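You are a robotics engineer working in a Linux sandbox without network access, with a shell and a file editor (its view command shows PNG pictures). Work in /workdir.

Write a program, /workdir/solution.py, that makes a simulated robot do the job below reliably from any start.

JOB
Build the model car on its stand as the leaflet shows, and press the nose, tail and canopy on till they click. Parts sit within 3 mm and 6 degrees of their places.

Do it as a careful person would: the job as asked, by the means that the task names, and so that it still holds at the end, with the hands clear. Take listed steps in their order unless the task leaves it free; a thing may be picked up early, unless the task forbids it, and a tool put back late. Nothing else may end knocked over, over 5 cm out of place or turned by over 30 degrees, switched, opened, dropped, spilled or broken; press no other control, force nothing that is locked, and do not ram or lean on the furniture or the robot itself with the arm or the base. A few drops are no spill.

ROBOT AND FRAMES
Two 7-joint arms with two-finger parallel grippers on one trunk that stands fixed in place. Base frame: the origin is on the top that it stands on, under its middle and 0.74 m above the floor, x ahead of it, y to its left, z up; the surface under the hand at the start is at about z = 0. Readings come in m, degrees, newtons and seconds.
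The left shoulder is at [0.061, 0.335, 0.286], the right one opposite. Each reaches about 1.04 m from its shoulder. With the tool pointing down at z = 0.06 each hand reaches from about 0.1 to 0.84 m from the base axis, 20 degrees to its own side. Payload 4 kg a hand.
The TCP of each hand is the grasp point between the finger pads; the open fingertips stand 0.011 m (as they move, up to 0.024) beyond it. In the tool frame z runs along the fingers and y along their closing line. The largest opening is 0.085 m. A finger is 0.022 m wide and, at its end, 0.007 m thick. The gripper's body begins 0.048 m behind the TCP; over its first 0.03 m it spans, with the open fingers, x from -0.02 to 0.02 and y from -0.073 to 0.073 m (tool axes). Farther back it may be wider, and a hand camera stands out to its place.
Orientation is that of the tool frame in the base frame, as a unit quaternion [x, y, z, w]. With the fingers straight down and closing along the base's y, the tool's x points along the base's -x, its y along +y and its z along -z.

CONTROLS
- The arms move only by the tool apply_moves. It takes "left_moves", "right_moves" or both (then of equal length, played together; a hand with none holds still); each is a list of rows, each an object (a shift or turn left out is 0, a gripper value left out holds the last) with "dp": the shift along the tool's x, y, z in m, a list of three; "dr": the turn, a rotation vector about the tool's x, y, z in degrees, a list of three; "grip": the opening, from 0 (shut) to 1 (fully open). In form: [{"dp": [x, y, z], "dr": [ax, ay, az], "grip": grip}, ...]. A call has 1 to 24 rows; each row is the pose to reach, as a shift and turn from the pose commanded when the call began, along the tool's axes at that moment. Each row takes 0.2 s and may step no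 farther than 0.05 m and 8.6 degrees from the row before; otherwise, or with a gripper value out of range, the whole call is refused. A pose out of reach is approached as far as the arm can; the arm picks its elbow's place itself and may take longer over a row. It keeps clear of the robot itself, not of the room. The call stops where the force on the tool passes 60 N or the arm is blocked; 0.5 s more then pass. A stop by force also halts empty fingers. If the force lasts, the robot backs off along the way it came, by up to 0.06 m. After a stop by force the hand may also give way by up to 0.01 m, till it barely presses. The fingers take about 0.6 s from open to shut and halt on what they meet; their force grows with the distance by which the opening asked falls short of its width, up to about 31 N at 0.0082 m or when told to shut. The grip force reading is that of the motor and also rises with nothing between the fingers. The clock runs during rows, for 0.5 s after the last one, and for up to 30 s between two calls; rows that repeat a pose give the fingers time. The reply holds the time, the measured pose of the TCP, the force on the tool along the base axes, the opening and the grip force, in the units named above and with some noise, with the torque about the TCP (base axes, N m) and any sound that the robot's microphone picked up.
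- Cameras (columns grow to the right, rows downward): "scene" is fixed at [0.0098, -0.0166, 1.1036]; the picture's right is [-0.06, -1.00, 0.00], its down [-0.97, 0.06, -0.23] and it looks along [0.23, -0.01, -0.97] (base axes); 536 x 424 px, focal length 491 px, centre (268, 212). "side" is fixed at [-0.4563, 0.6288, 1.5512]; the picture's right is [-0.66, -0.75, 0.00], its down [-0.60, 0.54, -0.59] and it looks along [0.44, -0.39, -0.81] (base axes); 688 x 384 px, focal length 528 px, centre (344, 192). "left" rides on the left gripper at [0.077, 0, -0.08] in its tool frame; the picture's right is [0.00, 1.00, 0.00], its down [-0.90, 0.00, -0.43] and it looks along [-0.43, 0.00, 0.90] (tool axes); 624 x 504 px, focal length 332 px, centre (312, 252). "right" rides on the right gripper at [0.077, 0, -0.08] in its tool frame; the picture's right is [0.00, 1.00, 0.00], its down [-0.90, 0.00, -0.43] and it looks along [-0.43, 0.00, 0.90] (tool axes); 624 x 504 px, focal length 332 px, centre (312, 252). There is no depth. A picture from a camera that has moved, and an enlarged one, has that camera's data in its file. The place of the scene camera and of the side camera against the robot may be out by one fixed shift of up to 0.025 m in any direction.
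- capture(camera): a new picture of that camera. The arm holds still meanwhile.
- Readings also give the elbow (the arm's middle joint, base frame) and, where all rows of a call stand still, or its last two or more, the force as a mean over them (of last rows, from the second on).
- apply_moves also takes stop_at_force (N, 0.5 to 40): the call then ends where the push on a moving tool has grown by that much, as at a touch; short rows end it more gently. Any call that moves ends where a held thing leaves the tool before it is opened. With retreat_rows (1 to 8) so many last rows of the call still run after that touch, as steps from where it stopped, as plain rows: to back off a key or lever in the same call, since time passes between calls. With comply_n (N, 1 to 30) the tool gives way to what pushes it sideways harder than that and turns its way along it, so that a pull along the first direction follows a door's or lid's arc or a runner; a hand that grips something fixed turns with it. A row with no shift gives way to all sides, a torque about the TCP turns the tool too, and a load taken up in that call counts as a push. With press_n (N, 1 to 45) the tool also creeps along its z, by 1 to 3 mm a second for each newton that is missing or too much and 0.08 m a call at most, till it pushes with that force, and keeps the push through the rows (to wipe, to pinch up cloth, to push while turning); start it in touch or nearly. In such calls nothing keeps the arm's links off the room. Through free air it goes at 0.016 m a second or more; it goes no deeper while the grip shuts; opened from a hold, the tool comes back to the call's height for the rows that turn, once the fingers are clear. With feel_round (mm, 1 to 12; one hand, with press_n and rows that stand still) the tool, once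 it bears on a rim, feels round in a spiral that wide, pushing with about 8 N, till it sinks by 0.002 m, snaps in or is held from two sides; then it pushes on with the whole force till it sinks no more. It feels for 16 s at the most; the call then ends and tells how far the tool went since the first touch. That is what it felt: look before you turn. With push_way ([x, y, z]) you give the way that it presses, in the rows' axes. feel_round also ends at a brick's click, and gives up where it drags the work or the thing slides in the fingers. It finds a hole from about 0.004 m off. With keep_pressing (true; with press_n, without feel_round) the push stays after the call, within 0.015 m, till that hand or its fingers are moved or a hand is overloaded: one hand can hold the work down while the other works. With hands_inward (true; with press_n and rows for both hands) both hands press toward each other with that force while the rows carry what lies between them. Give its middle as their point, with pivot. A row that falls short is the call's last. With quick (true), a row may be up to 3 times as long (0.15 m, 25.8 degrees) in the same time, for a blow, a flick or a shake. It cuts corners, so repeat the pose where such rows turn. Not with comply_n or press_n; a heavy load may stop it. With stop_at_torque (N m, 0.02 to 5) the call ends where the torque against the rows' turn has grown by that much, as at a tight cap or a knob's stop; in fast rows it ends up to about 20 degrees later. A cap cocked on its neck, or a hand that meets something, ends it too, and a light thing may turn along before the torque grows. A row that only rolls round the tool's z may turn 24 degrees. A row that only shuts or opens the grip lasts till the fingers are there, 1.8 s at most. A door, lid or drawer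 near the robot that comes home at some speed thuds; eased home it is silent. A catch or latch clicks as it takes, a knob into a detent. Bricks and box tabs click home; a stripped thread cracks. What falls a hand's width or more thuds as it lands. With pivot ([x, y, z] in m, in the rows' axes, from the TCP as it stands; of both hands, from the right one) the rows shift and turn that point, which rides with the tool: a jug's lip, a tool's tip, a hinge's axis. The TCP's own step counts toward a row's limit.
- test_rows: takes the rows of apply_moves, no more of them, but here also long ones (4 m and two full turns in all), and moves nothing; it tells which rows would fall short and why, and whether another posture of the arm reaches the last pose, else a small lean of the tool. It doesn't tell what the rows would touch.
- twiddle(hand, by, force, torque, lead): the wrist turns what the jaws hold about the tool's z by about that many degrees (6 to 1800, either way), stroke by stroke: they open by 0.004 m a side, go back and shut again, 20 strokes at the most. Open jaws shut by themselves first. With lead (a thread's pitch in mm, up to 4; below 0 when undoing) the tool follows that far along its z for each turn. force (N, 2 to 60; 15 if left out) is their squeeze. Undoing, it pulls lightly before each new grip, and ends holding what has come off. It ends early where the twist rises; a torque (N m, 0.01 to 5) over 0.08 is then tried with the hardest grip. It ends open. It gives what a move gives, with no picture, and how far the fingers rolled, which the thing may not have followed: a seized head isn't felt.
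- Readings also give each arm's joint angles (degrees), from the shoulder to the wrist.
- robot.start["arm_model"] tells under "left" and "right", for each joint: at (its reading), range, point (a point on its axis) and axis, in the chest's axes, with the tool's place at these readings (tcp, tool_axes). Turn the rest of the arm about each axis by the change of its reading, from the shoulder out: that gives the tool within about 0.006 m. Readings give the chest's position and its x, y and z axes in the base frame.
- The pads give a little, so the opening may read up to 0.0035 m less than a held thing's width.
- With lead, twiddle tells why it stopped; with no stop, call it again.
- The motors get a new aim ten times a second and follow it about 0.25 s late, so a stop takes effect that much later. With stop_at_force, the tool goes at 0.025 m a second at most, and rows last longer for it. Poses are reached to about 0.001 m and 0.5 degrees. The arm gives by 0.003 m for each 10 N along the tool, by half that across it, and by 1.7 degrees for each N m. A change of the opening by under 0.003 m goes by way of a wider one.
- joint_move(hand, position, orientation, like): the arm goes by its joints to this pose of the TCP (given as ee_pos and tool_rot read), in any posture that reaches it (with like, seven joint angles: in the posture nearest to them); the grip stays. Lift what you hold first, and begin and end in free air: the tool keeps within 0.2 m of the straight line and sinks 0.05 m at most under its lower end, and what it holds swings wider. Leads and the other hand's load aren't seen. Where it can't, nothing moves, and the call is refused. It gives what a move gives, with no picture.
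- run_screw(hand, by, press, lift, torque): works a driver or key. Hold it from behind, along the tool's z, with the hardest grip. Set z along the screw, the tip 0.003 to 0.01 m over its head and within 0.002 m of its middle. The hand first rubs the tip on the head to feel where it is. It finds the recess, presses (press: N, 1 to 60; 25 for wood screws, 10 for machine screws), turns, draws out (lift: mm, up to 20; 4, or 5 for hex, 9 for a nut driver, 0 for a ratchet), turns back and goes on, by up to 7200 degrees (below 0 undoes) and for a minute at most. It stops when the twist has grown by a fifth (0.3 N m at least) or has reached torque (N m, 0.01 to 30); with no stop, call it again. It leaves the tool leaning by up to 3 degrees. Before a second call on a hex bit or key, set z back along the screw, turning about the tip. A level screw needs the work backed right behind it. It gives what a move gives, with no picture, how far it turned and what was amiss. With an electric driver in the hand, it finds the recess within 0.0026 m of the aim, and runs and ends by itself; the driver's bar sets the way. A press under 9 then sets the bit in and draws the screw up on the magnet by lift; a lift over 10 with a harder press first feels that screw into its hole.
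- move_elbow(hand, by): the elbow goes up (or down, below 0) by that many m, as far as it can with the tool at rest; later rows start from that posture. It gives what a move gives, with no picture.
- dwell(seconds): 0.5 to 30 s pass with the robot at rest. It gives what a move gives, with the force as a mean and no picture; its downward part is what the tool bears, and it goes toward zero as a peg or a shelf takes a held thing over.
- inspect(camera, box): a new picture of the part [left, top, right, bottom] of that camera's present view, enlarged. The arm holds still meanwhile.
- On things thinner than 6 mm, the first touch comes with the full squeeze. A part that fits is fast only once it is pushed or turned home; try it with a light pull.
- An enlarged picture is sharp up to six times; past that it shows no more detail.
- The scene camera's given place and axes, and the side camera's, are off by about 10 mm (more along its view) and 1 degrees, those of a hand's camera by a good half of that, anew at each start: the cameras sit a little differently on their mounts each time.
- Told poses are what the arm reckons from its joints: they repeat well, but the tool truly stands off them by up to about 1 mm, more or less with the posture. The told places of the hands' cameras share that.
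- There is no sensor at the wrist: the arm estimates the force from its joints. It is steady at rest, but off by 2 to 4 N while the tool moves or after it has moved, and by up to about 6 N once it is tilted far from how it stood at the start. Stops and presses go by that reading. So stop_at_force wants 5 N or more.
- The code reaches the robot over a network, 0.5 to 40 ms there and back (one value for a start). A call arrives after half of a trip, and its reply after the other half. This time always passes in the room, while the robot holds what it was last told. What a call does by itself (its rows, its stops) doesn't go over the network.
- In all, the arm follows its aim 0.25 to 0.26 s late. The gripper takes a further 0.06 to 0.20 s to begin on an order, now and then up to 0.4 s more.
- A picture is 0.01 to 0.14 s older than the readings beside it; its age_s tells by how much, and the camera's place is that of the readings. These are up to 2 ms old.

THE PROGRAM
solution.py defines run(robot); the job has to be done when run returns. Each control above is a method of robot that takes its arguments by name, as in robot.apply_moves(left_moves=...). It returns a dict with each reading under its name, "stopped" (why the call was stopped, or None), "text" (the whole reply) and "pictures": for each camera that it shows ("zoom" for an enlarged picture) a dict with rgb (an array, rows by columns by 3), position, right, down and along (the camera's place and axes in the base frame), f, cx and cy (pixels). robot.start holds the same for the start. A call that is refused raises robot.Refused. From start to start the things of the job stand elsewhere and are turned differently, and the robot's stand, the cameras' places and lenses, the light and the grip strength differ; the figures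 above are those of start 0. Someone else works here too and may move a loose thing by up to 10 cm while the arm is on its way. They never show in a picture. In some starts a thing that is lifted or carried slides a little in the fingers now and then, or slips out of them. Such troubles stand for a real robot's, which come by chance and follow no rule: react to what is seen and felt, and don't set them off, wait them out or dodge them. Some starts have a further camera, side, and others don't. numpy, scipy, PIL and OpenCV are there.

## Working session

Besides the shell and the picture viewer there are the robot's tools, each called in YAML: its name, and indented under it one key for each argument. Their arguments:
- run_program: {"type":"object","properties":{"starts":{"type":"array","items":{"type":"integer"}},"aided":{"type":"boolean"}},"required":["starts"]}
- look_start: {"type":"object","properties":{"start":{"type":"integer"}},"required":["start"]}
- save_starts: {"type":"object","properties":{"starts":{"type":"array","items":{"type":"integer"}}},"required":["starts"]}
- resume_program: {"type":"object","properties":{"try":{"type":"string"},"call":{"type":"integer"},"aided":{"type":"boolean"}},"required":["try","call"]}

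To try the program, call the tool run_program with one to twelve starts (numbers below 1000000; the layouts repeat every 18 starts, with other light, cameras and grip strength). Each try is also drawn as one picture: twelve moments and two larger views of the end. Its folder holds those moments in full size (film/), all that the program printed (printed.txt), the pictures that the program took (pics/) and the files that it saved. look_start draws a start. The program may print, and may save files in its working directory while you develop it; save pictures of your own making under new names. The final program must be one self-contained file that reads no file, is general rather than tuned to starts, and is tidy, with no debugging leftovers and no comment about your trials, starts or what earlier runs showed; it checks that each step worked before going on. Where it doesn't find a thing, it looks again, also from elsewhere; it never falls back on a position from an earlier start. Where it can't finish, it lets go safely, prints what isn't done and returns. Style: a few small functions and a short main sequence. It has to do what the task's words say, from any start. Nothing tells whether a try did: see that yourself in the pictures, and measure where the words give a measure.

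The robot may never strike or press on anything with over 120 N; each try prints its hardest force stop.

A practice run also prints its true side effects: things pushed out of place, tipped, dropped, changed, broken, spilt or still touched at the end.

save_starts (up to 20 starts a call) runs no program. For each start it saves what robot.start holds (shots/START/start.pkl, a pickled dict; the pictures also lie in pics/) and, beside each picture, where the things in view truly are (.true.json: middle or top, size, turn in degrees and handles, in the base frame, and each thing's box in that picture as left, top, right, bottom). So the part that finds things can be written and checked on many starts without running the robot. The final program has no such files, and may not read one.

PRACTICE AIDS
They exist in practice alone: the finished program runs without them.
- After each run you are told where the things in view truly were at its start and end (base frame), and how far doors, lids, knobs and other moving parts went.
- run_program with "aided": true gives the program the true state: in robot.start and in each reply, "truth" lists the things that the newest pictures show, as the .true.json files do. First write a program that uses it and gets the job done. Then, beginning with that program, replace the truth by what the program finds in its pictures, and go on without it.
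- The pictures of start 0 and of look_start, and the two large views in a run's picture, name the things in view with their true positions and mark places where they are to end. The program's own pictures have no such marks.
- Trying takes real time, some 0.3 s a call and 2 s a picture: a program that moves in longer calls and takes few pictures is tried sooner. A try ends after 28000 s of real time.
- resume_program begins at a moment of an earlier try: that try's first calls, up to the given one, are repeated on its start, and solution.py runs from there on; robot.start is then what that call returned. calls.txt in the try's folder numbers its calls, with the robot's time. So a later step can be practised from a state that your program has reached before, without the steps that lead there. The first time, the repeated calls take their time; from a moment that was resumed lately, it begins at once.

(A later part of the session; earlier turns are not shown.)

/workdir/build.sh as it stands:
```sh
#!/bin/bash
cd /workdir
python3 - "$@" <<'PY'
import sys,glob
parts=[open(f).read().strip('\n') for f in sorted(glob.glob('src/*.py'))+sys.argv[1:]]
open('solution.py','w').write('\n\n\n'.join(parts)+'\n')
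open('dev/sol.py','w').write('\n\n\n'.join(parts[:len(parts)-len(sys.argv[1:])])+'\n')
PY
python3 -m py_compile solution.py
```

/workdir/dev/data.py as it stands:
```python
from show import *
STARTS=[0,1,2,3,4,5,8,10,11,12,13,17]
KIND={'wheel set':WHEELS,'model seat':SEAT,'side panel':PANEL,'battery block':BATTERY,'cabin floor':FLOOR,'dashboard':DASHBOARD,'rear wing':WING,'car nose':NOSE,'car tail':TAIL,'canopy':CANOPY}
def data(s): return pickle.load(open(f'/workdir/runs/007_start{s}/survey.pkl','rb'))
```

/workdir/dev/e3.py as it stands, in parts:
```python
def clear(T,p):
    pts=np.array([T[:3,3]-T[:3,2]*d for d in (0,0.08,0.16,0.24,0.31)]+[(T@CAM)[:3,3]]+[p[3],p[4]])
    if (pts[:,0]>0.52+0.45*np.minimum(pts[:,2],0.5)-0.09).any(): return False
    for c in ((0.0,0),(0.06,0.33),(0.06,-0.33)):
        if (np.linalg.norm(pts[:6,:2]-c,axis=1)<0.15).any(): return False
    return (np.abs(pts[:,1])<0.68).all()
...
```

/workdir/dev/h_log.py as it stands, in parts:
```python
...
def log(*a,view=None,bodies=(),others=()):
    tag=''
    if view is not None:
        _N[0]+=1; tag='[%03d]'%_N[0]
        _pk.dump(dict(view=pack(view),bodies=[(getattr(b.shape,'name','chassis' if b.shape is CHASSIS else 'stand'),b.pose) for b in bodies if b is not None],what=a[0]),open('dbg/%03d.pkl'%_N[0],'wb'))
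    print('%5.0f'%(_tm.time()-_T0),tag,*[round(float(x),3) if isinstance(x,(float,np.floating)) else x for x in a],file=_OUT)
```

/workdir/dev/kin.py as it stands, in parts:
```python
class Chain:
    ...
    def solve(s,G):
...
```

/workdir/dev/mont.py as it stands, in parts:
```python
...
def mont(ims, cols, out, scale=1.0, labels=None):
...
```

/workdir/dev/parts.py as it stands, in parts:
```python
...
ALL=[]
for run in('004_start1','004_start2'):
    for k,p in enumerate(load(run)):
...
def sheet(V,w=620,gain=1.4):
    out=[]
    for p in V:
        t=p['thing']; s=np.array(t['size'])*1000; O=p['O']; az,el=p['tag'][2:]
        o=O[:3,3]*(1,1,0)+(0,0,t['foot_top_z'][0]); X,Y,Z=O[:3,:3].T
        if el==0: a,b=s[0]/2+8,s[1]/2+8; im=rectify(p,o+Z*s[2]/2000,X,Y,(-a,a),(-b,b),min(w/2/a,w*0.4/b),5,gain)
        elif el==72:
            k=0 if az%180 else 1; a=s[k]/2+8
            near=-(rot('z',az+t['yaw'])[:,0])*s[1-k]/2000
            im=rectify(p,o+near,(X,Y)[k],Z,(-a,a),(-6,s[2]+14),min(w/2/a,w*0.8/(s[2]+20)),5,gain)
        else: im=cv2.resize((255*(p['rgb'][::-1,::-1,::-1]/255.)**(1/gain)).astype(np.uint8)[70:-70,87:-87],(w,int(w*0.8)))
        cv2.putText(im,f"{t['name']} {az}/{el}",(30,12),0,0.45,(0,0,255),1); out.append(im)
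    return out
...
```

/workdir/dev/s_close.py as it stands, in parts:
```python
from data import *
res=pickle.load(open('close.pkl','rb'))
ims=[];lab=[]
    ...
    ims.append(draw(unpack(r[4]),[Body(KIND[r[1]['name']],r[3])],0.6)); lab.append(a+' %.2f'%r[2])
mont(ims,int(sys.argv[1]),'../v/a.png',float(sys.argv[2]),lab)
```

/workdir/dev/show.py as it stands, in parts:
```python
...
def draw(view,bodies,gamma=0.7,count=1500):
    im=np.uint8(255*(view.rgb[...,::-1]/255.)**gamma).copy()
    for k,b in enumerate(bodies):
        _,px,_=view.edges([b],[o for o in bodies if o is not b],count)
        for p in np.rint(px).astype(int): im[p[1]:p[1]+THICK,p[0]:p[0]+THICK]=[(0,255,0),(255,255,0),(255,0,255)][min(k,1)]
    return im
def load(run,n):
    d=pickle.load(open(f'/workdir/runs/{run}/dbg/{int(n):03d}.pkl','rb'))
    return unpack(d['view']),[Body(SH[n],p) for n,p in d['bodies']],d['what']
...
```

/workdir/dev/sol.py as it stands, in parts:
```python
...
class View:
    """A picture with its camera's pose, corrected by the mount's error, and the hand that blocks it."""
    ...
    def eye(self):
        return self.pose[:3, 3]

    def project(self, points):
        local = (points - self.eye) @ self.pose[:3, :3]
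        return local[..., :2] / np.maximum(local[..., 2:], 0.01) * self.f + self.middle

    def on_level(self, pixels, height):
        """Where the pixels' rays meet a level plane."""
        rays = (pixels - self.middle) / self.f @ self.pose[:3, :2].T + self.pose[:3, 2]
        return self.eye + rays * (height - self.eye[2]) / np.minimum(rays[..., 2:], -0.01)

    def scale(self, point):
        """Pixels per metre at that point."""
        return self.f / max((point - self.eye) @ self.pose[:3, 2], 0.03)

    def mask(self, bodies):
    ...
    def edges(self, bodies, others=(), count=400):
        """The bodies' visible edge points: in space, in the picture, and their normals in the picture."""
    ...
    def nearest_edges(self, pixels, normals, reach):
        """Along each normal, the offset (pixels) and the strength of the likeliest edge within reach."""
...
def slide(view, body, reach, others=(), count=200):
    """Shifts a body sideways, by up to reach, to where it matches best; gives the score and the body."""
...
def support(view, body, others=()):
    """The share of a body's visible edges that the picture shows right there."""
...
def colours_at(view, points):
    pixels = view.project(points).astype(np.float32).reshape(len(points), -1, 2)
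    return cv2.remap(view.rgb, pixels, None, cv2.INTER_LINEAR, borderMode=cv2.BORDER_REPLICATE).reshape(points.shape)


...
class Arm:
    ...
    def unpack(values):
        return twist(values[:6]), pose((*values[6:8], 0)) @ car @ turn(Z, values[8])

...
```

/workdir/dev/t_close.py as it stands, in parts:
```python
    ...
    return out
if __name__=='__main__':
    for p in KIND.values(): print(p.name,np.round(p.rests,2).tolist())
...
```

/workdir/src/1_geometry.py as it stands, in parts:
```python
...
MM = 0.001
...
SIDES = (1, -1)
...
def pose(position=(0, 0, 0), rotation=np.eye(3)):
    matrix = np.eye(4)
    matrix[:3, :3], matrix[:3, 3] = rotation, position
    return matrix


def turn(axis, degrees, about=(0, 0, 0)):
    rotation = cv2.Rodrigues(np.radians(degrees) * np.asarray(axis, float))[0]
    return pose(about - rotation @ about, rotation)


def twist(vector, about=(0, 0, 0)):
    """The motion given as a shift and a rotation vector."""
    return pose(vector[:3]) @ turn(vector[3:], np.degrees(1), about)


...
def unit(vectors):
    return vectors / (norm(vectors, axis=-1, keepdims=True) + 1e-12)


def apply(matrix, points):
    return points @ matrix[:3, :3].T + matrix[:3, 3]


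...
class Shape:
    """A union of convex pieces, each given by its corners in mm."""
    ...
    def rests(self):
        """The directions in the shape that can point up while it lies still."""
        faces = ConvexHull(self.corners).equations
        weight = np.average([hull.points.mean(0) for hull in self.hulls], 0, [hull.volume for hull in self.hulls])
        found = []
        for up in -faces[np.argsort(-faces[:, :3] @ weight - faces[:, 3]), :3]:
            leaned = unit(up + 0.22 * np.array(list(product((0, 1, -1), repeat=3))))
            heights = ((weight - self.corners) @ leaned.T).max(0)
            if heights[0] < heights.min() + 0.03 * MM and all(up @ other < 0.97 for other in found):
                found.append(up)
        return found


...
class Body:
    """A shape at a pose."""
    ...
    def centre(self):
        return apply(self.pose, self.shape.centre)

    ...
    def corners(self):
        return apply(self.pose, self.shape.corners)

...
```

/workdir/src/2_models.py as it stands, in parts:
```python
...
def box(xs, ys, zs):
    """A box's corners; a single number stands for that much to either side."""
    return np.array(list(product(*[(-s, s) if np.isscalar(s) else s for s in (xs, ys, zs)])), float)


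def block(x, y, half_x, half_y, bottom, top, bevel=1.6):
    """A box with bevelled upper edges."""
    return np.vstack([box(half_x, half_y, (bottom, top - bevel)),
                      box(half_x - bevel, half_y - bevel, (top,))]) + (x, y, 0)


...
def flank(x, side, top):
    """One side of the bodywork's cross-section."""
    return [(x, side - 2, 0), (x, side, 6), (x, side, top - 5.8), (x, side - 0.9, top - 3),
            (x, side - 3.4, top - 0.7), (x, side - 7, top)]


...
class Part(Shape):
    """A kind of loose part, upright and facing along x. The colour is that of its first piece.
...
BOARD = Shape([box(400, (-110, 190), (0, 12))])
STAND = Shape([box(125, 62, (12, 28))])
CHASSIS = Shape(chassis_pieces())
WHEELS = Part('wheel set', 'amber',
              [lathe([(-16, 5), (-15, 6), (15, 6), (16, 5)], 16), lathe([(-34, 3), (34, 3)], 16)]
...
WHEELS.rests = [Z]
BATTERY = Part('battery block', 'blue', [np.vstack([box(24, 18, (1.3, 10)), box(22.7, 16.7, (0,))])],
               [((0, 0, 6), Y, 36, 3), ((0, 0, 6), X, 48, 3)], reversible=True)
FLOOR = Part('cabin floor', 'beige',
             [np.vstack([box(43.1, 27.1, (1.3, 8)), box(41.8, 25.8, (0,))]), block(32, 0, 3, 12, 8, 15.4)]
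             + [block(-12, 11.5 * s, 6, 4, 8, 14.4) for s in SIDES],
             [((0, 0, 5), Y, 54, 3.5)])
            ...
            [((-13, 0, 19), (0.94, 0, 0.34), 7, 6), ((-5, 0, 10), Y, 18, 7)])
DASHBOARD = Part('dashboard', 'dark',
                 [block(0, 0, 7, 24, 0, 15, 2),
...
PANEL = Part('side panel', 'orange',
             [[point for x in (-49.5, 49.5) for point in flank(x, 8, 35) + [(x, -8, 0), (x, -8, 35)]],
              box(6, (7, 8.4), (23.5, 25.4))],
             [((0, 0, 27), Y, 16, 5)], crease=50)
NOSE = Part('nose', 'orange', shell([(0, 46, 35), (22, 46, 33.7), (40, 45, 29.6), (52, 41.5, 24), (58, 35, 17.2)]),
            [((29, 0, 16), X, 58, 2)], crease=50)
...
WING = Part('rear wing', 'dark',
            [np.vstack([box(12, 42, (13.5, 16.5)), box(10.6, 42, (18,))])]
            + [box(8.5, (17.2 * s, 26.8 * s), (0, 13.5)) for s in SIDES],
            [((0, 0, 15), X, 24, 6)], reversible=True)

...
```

View /workdir/v/a.png

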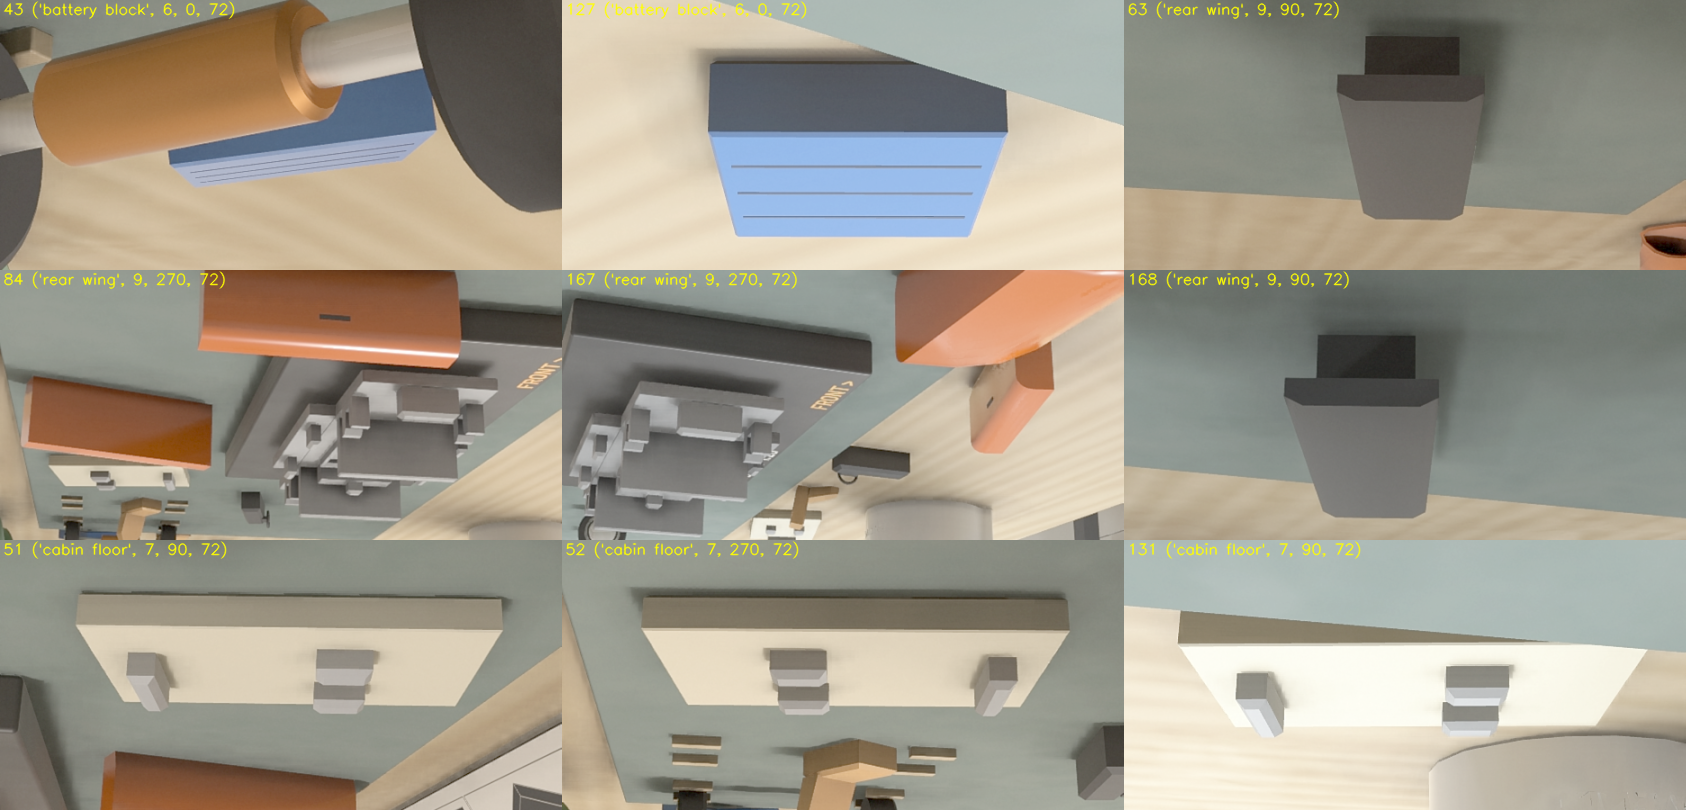

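```bash
cd /workdir/dev && cat > tune.py <<'E'
from data import *
from scipy.spatial import cKDTree
HE=pickle.load(open('he.pkl','rb'))
def old_views(name):
    import edge
    out=[]
    for run in('004_start1','004_start2'):
        for p in pickle.load(open(f'../runs/{run}/log.pkl','rb')):
            t=p['thing']
            if t['name']==name and t['tilt']==0 and p['tag'][3]<80:
                p['rgb']=cv2.imdecode(p['rgb'],1); v=View(p,edge.twist(HE[run,p['cam']]))
                out.append((v,t,None))
    return out
def samples(name,old=True):
    out=[]
    L=[(unpack(r[4]),r[1],r[3]) for r in pickle.load(open('close.pkl','rb')) if r[1]['name']==name and r[1]['tilt'] in(0,180)]
    for v,t,_ in L+(old_views(name) if old else []):
        R=turn(Z,t['yaw']+(180 if name=='side panel' else 0))@turn(X,t['tilt'])
        c=np.array(t['centre']); P=pose(c)@R@pose(-KIND[name].centre)
        P[2,3]+=t['foot_top_z'][0]-Body(KIND[name],P).corners[:,2].min()
        out.append([v,P])
    return out
def tune(make,p0,S,sig=0.5):
    keys=list(p0); p=np.array([p0[k] for k in keys],float); n=len(p); P0=p.copy(); tot=np.zeros((len(S),6))
    part=make(**p0)
    for s in S: s[1]=slide(s[0],Body(part,s[1]),0.003)[1].pose
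    for it,reach in enumerate((1.5,1.2,1,0.8,0.6,0.5,0.4,0.35,0.3,0.3)):
        part=make(**dict(zip(keys,p))); trees=[]
        for k in range(n):
            r=make(**dict(zip(keys,p+0.01*np.eye(n)[k]))).ridges; trees.append((cKDTree(r[0]),r[0]))
        H=np.zeros((n+6*len(S),)*2); g=np.zeros(len(H)); H[:n,:n]=np.eye(n)/sig**2*(1e6 if it<2 else 1); g[:n]=(P0-p)/sig**2; sup=[]
        for i,(v,P) in enumerate(S):
            b=Body(part,P); pts,px,nr=v.edges([b],count=1000); sc=v.scale(b.centre)
            idx=np.r_[:n,n+6*i:n+6*i+6]; st=np.array([.01,.01,.0004,.003,.003,.1])**-2.
            H[idx[n:],idx[n:]]+=st; g[idx[n:]]-=st*tot[i]; sup.append(support(v,b))
            if it>3 and sup[-1]<0.4: v.levels.clear(); continue
            off,s=v.nearest_edges(px,nr,max(reach*MM*sc,2)); loc=apply(inv(P),pts); v.levels.clear()
            J=[np.clip(((v.project(apply(P,r[t.query(loc)[1]]))-px)*nr).sum(1)/0.01,-2*sc*MM,2*sc*MM) for t,r in trees]
            J+=[((v.project(apply(twist(e*1e-5,b.centre),pts))-px)*nr).sum(1)/1e-5 for e in np.eye(6)]
            J=np.array(J).T; w=np.clip((s-1.5)/3,0,1)/(1+(off/(0.5*reach*MM*sc))**2)**2/(0.5*MM*sc)**2
            H[np.ix_(idx,idx)]+=(J.T*w)@J; g[idx]+=(J.T*w)@off
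        d=np.linalg.solve(H,g); p+=d[:n]
        for i,s in enumerate(S): e=d[n+6*i:n+6*i+6]; tot[i]+=e; s[1]=twist(e,Body(part,s[1]).centre)@s[1]
    print(part.name,{k:float(round(x,2)) for k,x in zip(keys,p)},np.round(sup,2)); return part
if __name__=='__main__':
    ims=[]
    def go(name,make,p0,show):
        S=samples(name); part=tune(make,p0,S)
        for k in show: ims.append(draw(S[k][0],[Body(part,S[k][1])],0.6))
    go('battery block',lambda a,b,c,h,lo,s,w,l:Part('b','',[block(0,0,a,b,lo,h,c)]+[box((x-w,x+w),l,(9,h+.15)) for x in(-s,0,s)],[]),dict(a=24.01,b=18.01,c=.6,h=10.02,lo=0.3,s=12,w=.42,l=15.1),[0,10])
    go('rear wing',lambda a,b,t,z0,z1,z2,fx,f0,f1,sx,sy:Part('w','',[np.vstack([box(a,b,(z0,z1)),box(t,b,(z2,))])]+[box(fx,(f0*s,f1*s),(0,z0)) for s in SIDES]+[box(sx,(22*s-sy,22*s+sy),(-.15,1)) for s in SIDES],[],crease=70),dict(a=12.1,b=42.1,t=9.1,z0=13.5,z1=16,z2=18,fx=8.6,f0=17.2,f1=26.8,sx=5.3,sy=2.3),[1,10])
    go('cabin floor',lambda a,b,lo,h,x1,x2,h1,h2:Part('f','',[box(a,b,(lo,h)),block(x1,0,3.01,12.01,h,h1)]+[block(x2,11.5*s,6.01,4.01,h,h2) for s in SIDES],[]),dict(a=43.1,b=27.1,lo=.5,h=8,x1=32,x2=-12,h1=15.4,h2=14.4),[0])
    go('side panel',lambda a,y0,y1,h,sx,sy,oy,hz0,hz1:Part('p','',[[q for x in(-a,a) for q in flank(x,y1,h)+[(x,y0,0),(x,y0,h)]],box(6.01,(7,8.4),(hz0,hz1))]+[box((30*s-sx,30*s+sx),(oy-sy,oy+sy),(-.15,1)) for s in SIDES],[],crease=50),dict(a=49.6,y0=-8.05,y1=8.05,h=35.1,sx=6.3,sy=2.8,oy=-.5,hz0=23.5,hz1=25.4),[0])
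    mont(ims,3,'../v/a.png',0.9)
E
time OMP_NUM_THREADS=1 python3 tune.py
```

```text
b {'a': 23.97, 'b': 18.0, 'c': 0.43, 'h': 10.0, 'lo': 0.58, 's': 12.0, 'w': 0.0, 'l': 15.26} [0.65 0.76 0.66 0.59 0.62 0.78 0.72 0.73 0.71 0.7  0.68 0.85 0.71 0.72 0.7  0.71]Traceback (most recent call last):
  File "/workdir/dev/tune.py", line 51, in <module>
    go('rear wing',lambda a,b,t,z0,z1,z2,fx,f0,f1,sx,sy:Part('w','',[np.vstack([box(a,b,(z0,z1)),box(t,b,(z2,))])]+[box(fx,(f0*s,f1*s),(0,z0)) for s in SIDES]+[box(sx,(22*s-sy,22*s+sy),(-.15,1)) for s in SIDES],[],crease=70),dict(a=12.1,b=42.1,t=9.1,z0=13.5,z1=16,z2=18,fx=8.6,f0=17.2,f1=26.8,sx=5.3,sy=2.3),[1,10])
    ~~^^^^^^^^^^^^^^^^^^^^^^^^^^^^^^^^^^^^^^^^^^^^^^^^^^^^^^^^^^^^^^^^^^^^^^^^^^^^^^^^^^^^^^^^^^^^^^^^^^^^^^^^^^^^^^^^^^^^^^^^^^^^^^^^^^^^^^^^^^^^^^^^^^^^^^^^^^^^^^^^^^^^^^^^^^^^^^^^^^^^^^^^^^^^^^^^^^^^^^^^^^^^^^^^^^^^^^^^^^^^^^^^^^^^^^^^^^^^^^^^^^^^^^^^^^^^^^^^^^^^^^^^^^^^^^^^^^^^^^^^^^^^^^^^^^^^^^^^^^^^^^^^^^^^^
  File "/workdir/dev/tune.py", line 48, in go
    S=samples(name); part=tune(make,p0,S)
                          ~~~~^^^^^^^^^^^
  File "/workdir/dev/tune.py", line 37, in tune
    off,s=v.nearest_edges(px,nr,max(reach*MM*sc,2)); loc=apply(inv(P),pts); v.levels.clear()
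          ~~~~~~~~~~~~~~~^^^^^^^^^^^^^^^^^^^^^^^^^^
  File "/workdir/dev/sol.py", line 404, in nearest_edges
    slope = slope + cv2.remap(image, at.astype(np.float32), None, cv2.INTER_LINEAR) * share[:, None, None]
                    ~~~~~~~~~^^^^^^^^^^^^^^^^^^^^^^^^^^^^^^^^^^^^^^^^^^^^^^^^^^^^^^
cv2.error: OpenCV(4.12.0) /io/opencv/modules/imgproc/src/imgwarp.cpp:1703: error: (-215:Assertion failed) !_map1.empty() in function 'remap'


real	0m5.279s
user	0m4.622s
sys	0m0.525s
```

View /workdir/v/a.png

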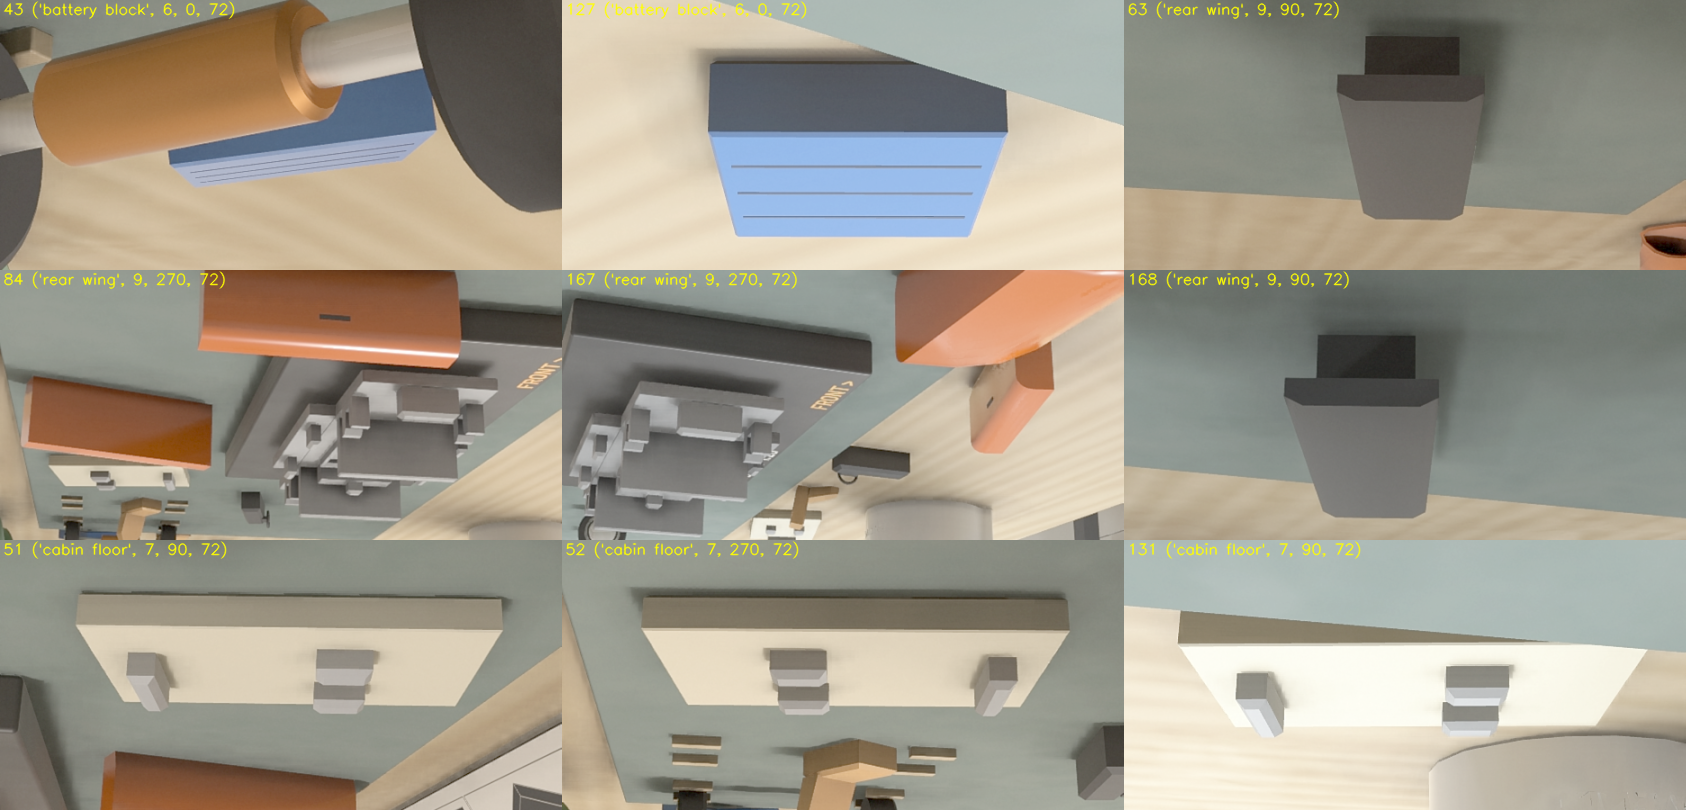

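```bash
cd /workdir/dev && sed -i 's/if it>3 and sup\[-1\]<0.4:/if len(px)<30 or it>3 and sup[-1]<0.4:/; s/(x-w,x+w)/(x-.4,x+.4)/' tune.py && OMP_NUM_THREADS=1 python3 tune.py 2>&1 | tail -8 | cut -c1-400
```

```text
b {'a': 24.06, 'b': 18.05, 'c': 0.48, 'h': 9.98, 'lo': 0.68, 's': 12.01, 'w': 0.42, 'l': 15.23} [0.28 0.91 0.1  0.71 0.91 0.84 0.63 0.85 0.56 0.91 0.32 0.98 0.99 0.75 0.99 0.99]
w {'a': 12.04, 'b': 42.09, 't': 9.01, 'z0': 13.48, 'z1': 16.54, 'z2': 18.04, 'fx': 8.53, 'f0': 17.18, 'f1': 26.87, 'sx': 5.21, 'sy': 2.2} [0.66 0.54 0.56 0.54 0.47 0.15 0.65 0.99 0.75 0.77 0.92 0.12 0.99 1.   0.32 0.   0.97 0.99 1.   0.97 1.   0.97 0.   0.99]
f {'a': 42.97, 'b': 27.0, 'lo': 1.28, 'h': 8.01, 'x1': 31.96, 'x2': -12.03, 'h1': 15.28, 'h2': 14.29} [0.92 0.78 0.9  0.93 0.91 0.94 0.72 0.94 0.93 0.95 0.95 0.94 0.91 0.93 0.8  0.89 0.95 0.58 0.94 0.93 0.76]
p {'a': 49.49, 'y0': -7.89, 'y1': 8.24, 'h': 35.04, 'sx': 6.26, 'sy': 2.75, 'oy': -0.31, 'hz0': 23.29, 'hz1': 25.7} [0.97 1.   0.89 0.93 0.91 0.91 0.98 0.75 0.93 0.96 0.95 0.97 0.95 0.62 0.98 1.   0.95 0.9  0.75 0.94 0.9  0.98 0.84 0.97 0.97 0.96 1.   1.   1.   0.79 0.99 0.95 0.98
 0.99 0.99 0.97 0.25 1.   1.   1.   0.7  0.87 1.   0.99 0.95 0.77 0.96 0.97]
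```

View /workdir/v/a.png

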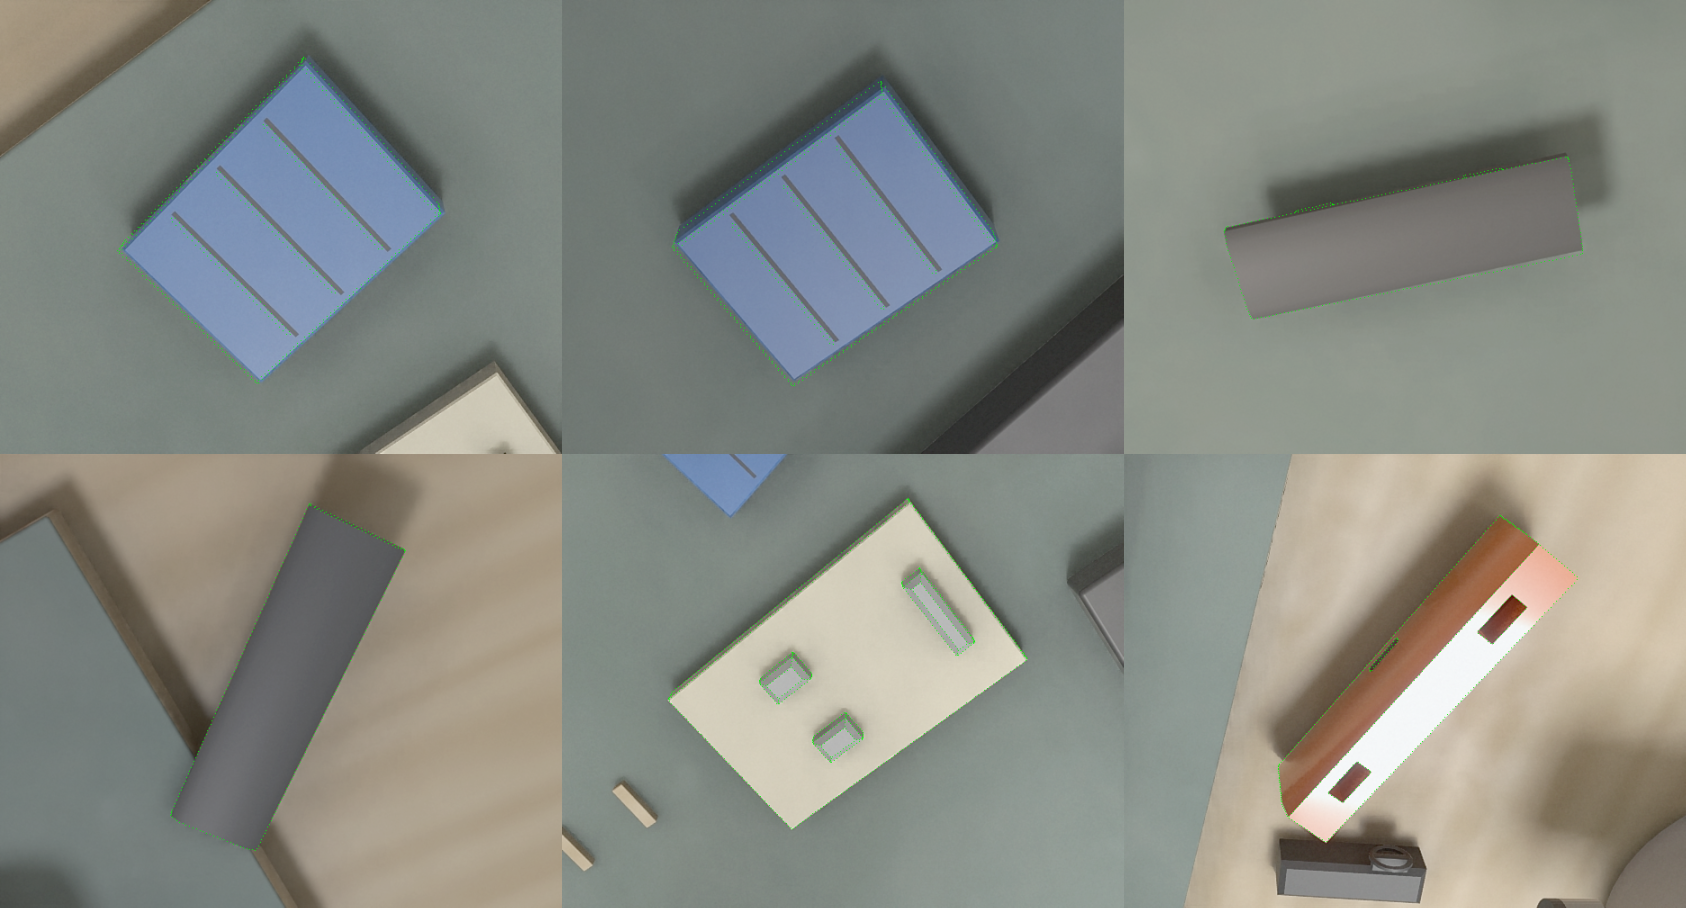

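```bash
cd /workdir && python3 - <<'E'
s=open('src/1_geometry.py').read()
s=s.replace("leaned = unit(up + 0.22 * np.array","leaned = unit(up + 0.2 * np.array")
open('src/1_geometry.py','w').write(s)
s=open('src/2_models.py').read()
s=s.replace("[np.vstack([box(24, 18, (1.3, 10)), box(22.7, 16.7, (0,))])]","[np.vstack([block(0, 0, 24, 18, 0.6, 10, 0.5), box(23.4, 17.4, (0,))])]")
s=s.replace("[np.vstack([box(43.1, 27.1, (1.3, 8)), box(41.8, 25.8, (0,))]), block(32, 0, 3, 12, 8, 15.4)]","[np.vstack([box(43, 27, (1.3, 8)), box(41.7, 25.7, (0,))]), block(32, 0, 3, 12, 8, 15.3)]").replace("6, 4, 8, 14.4)","6, 4, 8, 14.3)")
s=s.replace('''              box(6, (7, 8.4), (23.5, 25.4))],
             [((0, 0, 27), Y, 16, 5)], crease=50)
''','''              box(6, (7, 8.3), (23.4, 25.6))] + [box((23.7 * s, 36.3 * s), (-3.25, 2.25), (-0.1, 1)) for s in SIDES],
             [((0, 0, 27), Y, 16, 5)], crease=50)
PANEL.rests = [Z, -Z, Y, -Y]
''')
s=s.replace('''box(10.6, 42, (18,))])]
            + [box(8.5, (17.2 * s, 26.8 * s), (0, 13.5)) for s in SIDES],
            [((0, 0, 15), X, 24, 6)], reversible=True)''','''box(9, 42, (18,))])]
            + [box(8.5, (17.2 * s, 26.8 * s), (0, 13.5)) for s in SIDES]
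            + [box(5.2, (19.8 * s, 24.2 * s), (-0.1, 1)) for s in SIDES],
            [((0, 0, 15), X, 24, 6)], crease=70, reversible=True)''')
open('src/2_models.py','w').write(s)
E
./build.sh; cd dev; python3 - <<'E'
from data import *
res=pickle.load(open('close.pkl','rb'))
im=np.full((900,1500,3),255,np.uint8); rg=np.random.default_rng(0)
COL={'wheel set':(255,0,255),'seat':(0,170,255),'battery block':(255,0,0),'cabin floor':(200,200,0),'dashboard':(0,0,0),'rear wing':(0,0,0)}
def plot(px,white,col,n):
    if len(px)==0: return
    L=np.log((px[rg.integers(len(px),size=n)]+8.)/(white+8.))
    for r,g,b in L:
        cv2.circle(im,(int(300+(r-g)*380),int(600-(g-b)*550)),1,col,-1)
        cv2.circle(im,(int(1050+(r-g)*380),int(350-max(r,g,b)*300)),1,col,-1)
for s in STARTS:
    d=data(s)
    for w in d['views']:
        v=unpack(w['wide']); car=w['car']
        bodies=[Body(KIND[r[1]['name']],r[3]) for r in res if r[0]==s]
        al=cv2.dilate(np.uint8(v.mask(bodies+v.blockers+[Body(STAND,car),Body(CHASSIS,car)])),np.ones((5,5)))>0
        G=v.on_level(np.dstack(np.meshgrid(np.arange(624),np.arange(504))),0); ok=(G[...,0]>0.14)&(G[...,0]<car[0,3]+0.19)&(abs(G[...,1]-car[1,3])<0.52)&~al
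        board=v.mask([Body(BOARD,car)])
        if abs(v.eye[1]-car[1,3])<0.2: white=np.median(colours_at(v,apply(car,np.array(list(product(range(55,90),range(-15,15),[40])))*MM*(-np.sign(v.eye[1]-car[1,3]),1,1))),0)
        bc=np.median(v.rgb[board&ok],0); wc=np.median(v.rgb[~board&ok],0)
        if abs(v.eye[1]-car[1,3])<0.2 and s in(0,3,5,8,10,13): print(s,white,bc,wc,bc/white)
        ref=bc/np.array([.53,.62,.61])
        plot(v.rgb[board&ok],ref,(0,160,0),60); plot(v.rgb[~board&ok],ref,(150,150,150),60)
        for r,b in zip([r for r in res if r[0]==s],bodies):
            if norm(b.centre-r[1]['centre'])>0.003 or abs(np.degrees(np.arccos(b.pose[2,2]))-r[1]['tilt'])>25 or abs(b.centre[1]-v.eye[1])>0.2: continue
            m=cv2.erode(np.uint8(v.mask([Body(Shape([b.shape.hulls[0].points/MM]),b.pose)])),np.ones((3,3)))>0
            plot(v.rgb[m],ref,COL.get(b.shape.name,(0,0,255)),25)
cv2.line(im,(300,0),(300,900),0); cv2.line(im,(0,600),(800,600),0); cv2.line(im,(1050,0),(1050,900),0); cv2.line(im,(850,350),(1500,350),0)
for k in np.arange(-.6,1.3,.2):
    cv2.putText(im,'%.1f'%k,(int(290+k*380),890),0,.4,0); cv2.putText(im,'%.1f'%k,(int(1040+k*380),875),0,.4,0); cv2.putText(im,'%.1f'%k,(0,int(600-k*550)),0,.4,0)
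for k in np.arange(-1.6,1.3,.2): cv2.putText(im,'%.1f'%k,(820,int(350-k*300)),0,.4,0)
cv2.imwrite('../v/a.png',im)
E
```

```text
0 [123. 124. 125.] [86. 97. 90.] [175. 154. 119.] [0.699 0.782 0.72 ]
0 [139. 138. 136.] [ 92. 101.  92.] [145. 122.  89.] [0.662 0.732 0.676]
3 [111. 106. 100.] [82. 87. 76.] [171. 144. 105.] [0.739 0.821 0.76 ]
3 [113. 116. 114.] [80. 91. 83.] [136. 118.  87.] [0.708 0.784 0.728]
5 [110. 106. 107.] [74. 80. 74.] [151. 127.  98.] [0.673 0.755 0.692]
5 [125. 134. 141.] [83. 99. 97.] [131. 118.  93.] [0.664 0.739 0.688]
8 [179. 187. 185.] [121. 140. 128.] [250. 230. 180.] [0.676 0.749 0.692]
8 [159. 157. 152.] [102. 112. 101.] [160. 137.  97.] [0.642 0.713 0.664]
10 [125. 129. 138.] [ 97. 111. 111.] [190. 172. 148.] [0.776 0.86  0.804]
10 [141. 141. 145.] [ 92. 102.  98.] [144. 124.  96.] [0.652 0.723 0.676]
13 [123. 124. 123.] [85. 95. 88.] [182. 160. 125.] [0.691 0.766 0.715]
13 [145. 142. 138.] [ 94. 103.  92.] [148. 125.  89.] [0.648 0.725 0.667]
```

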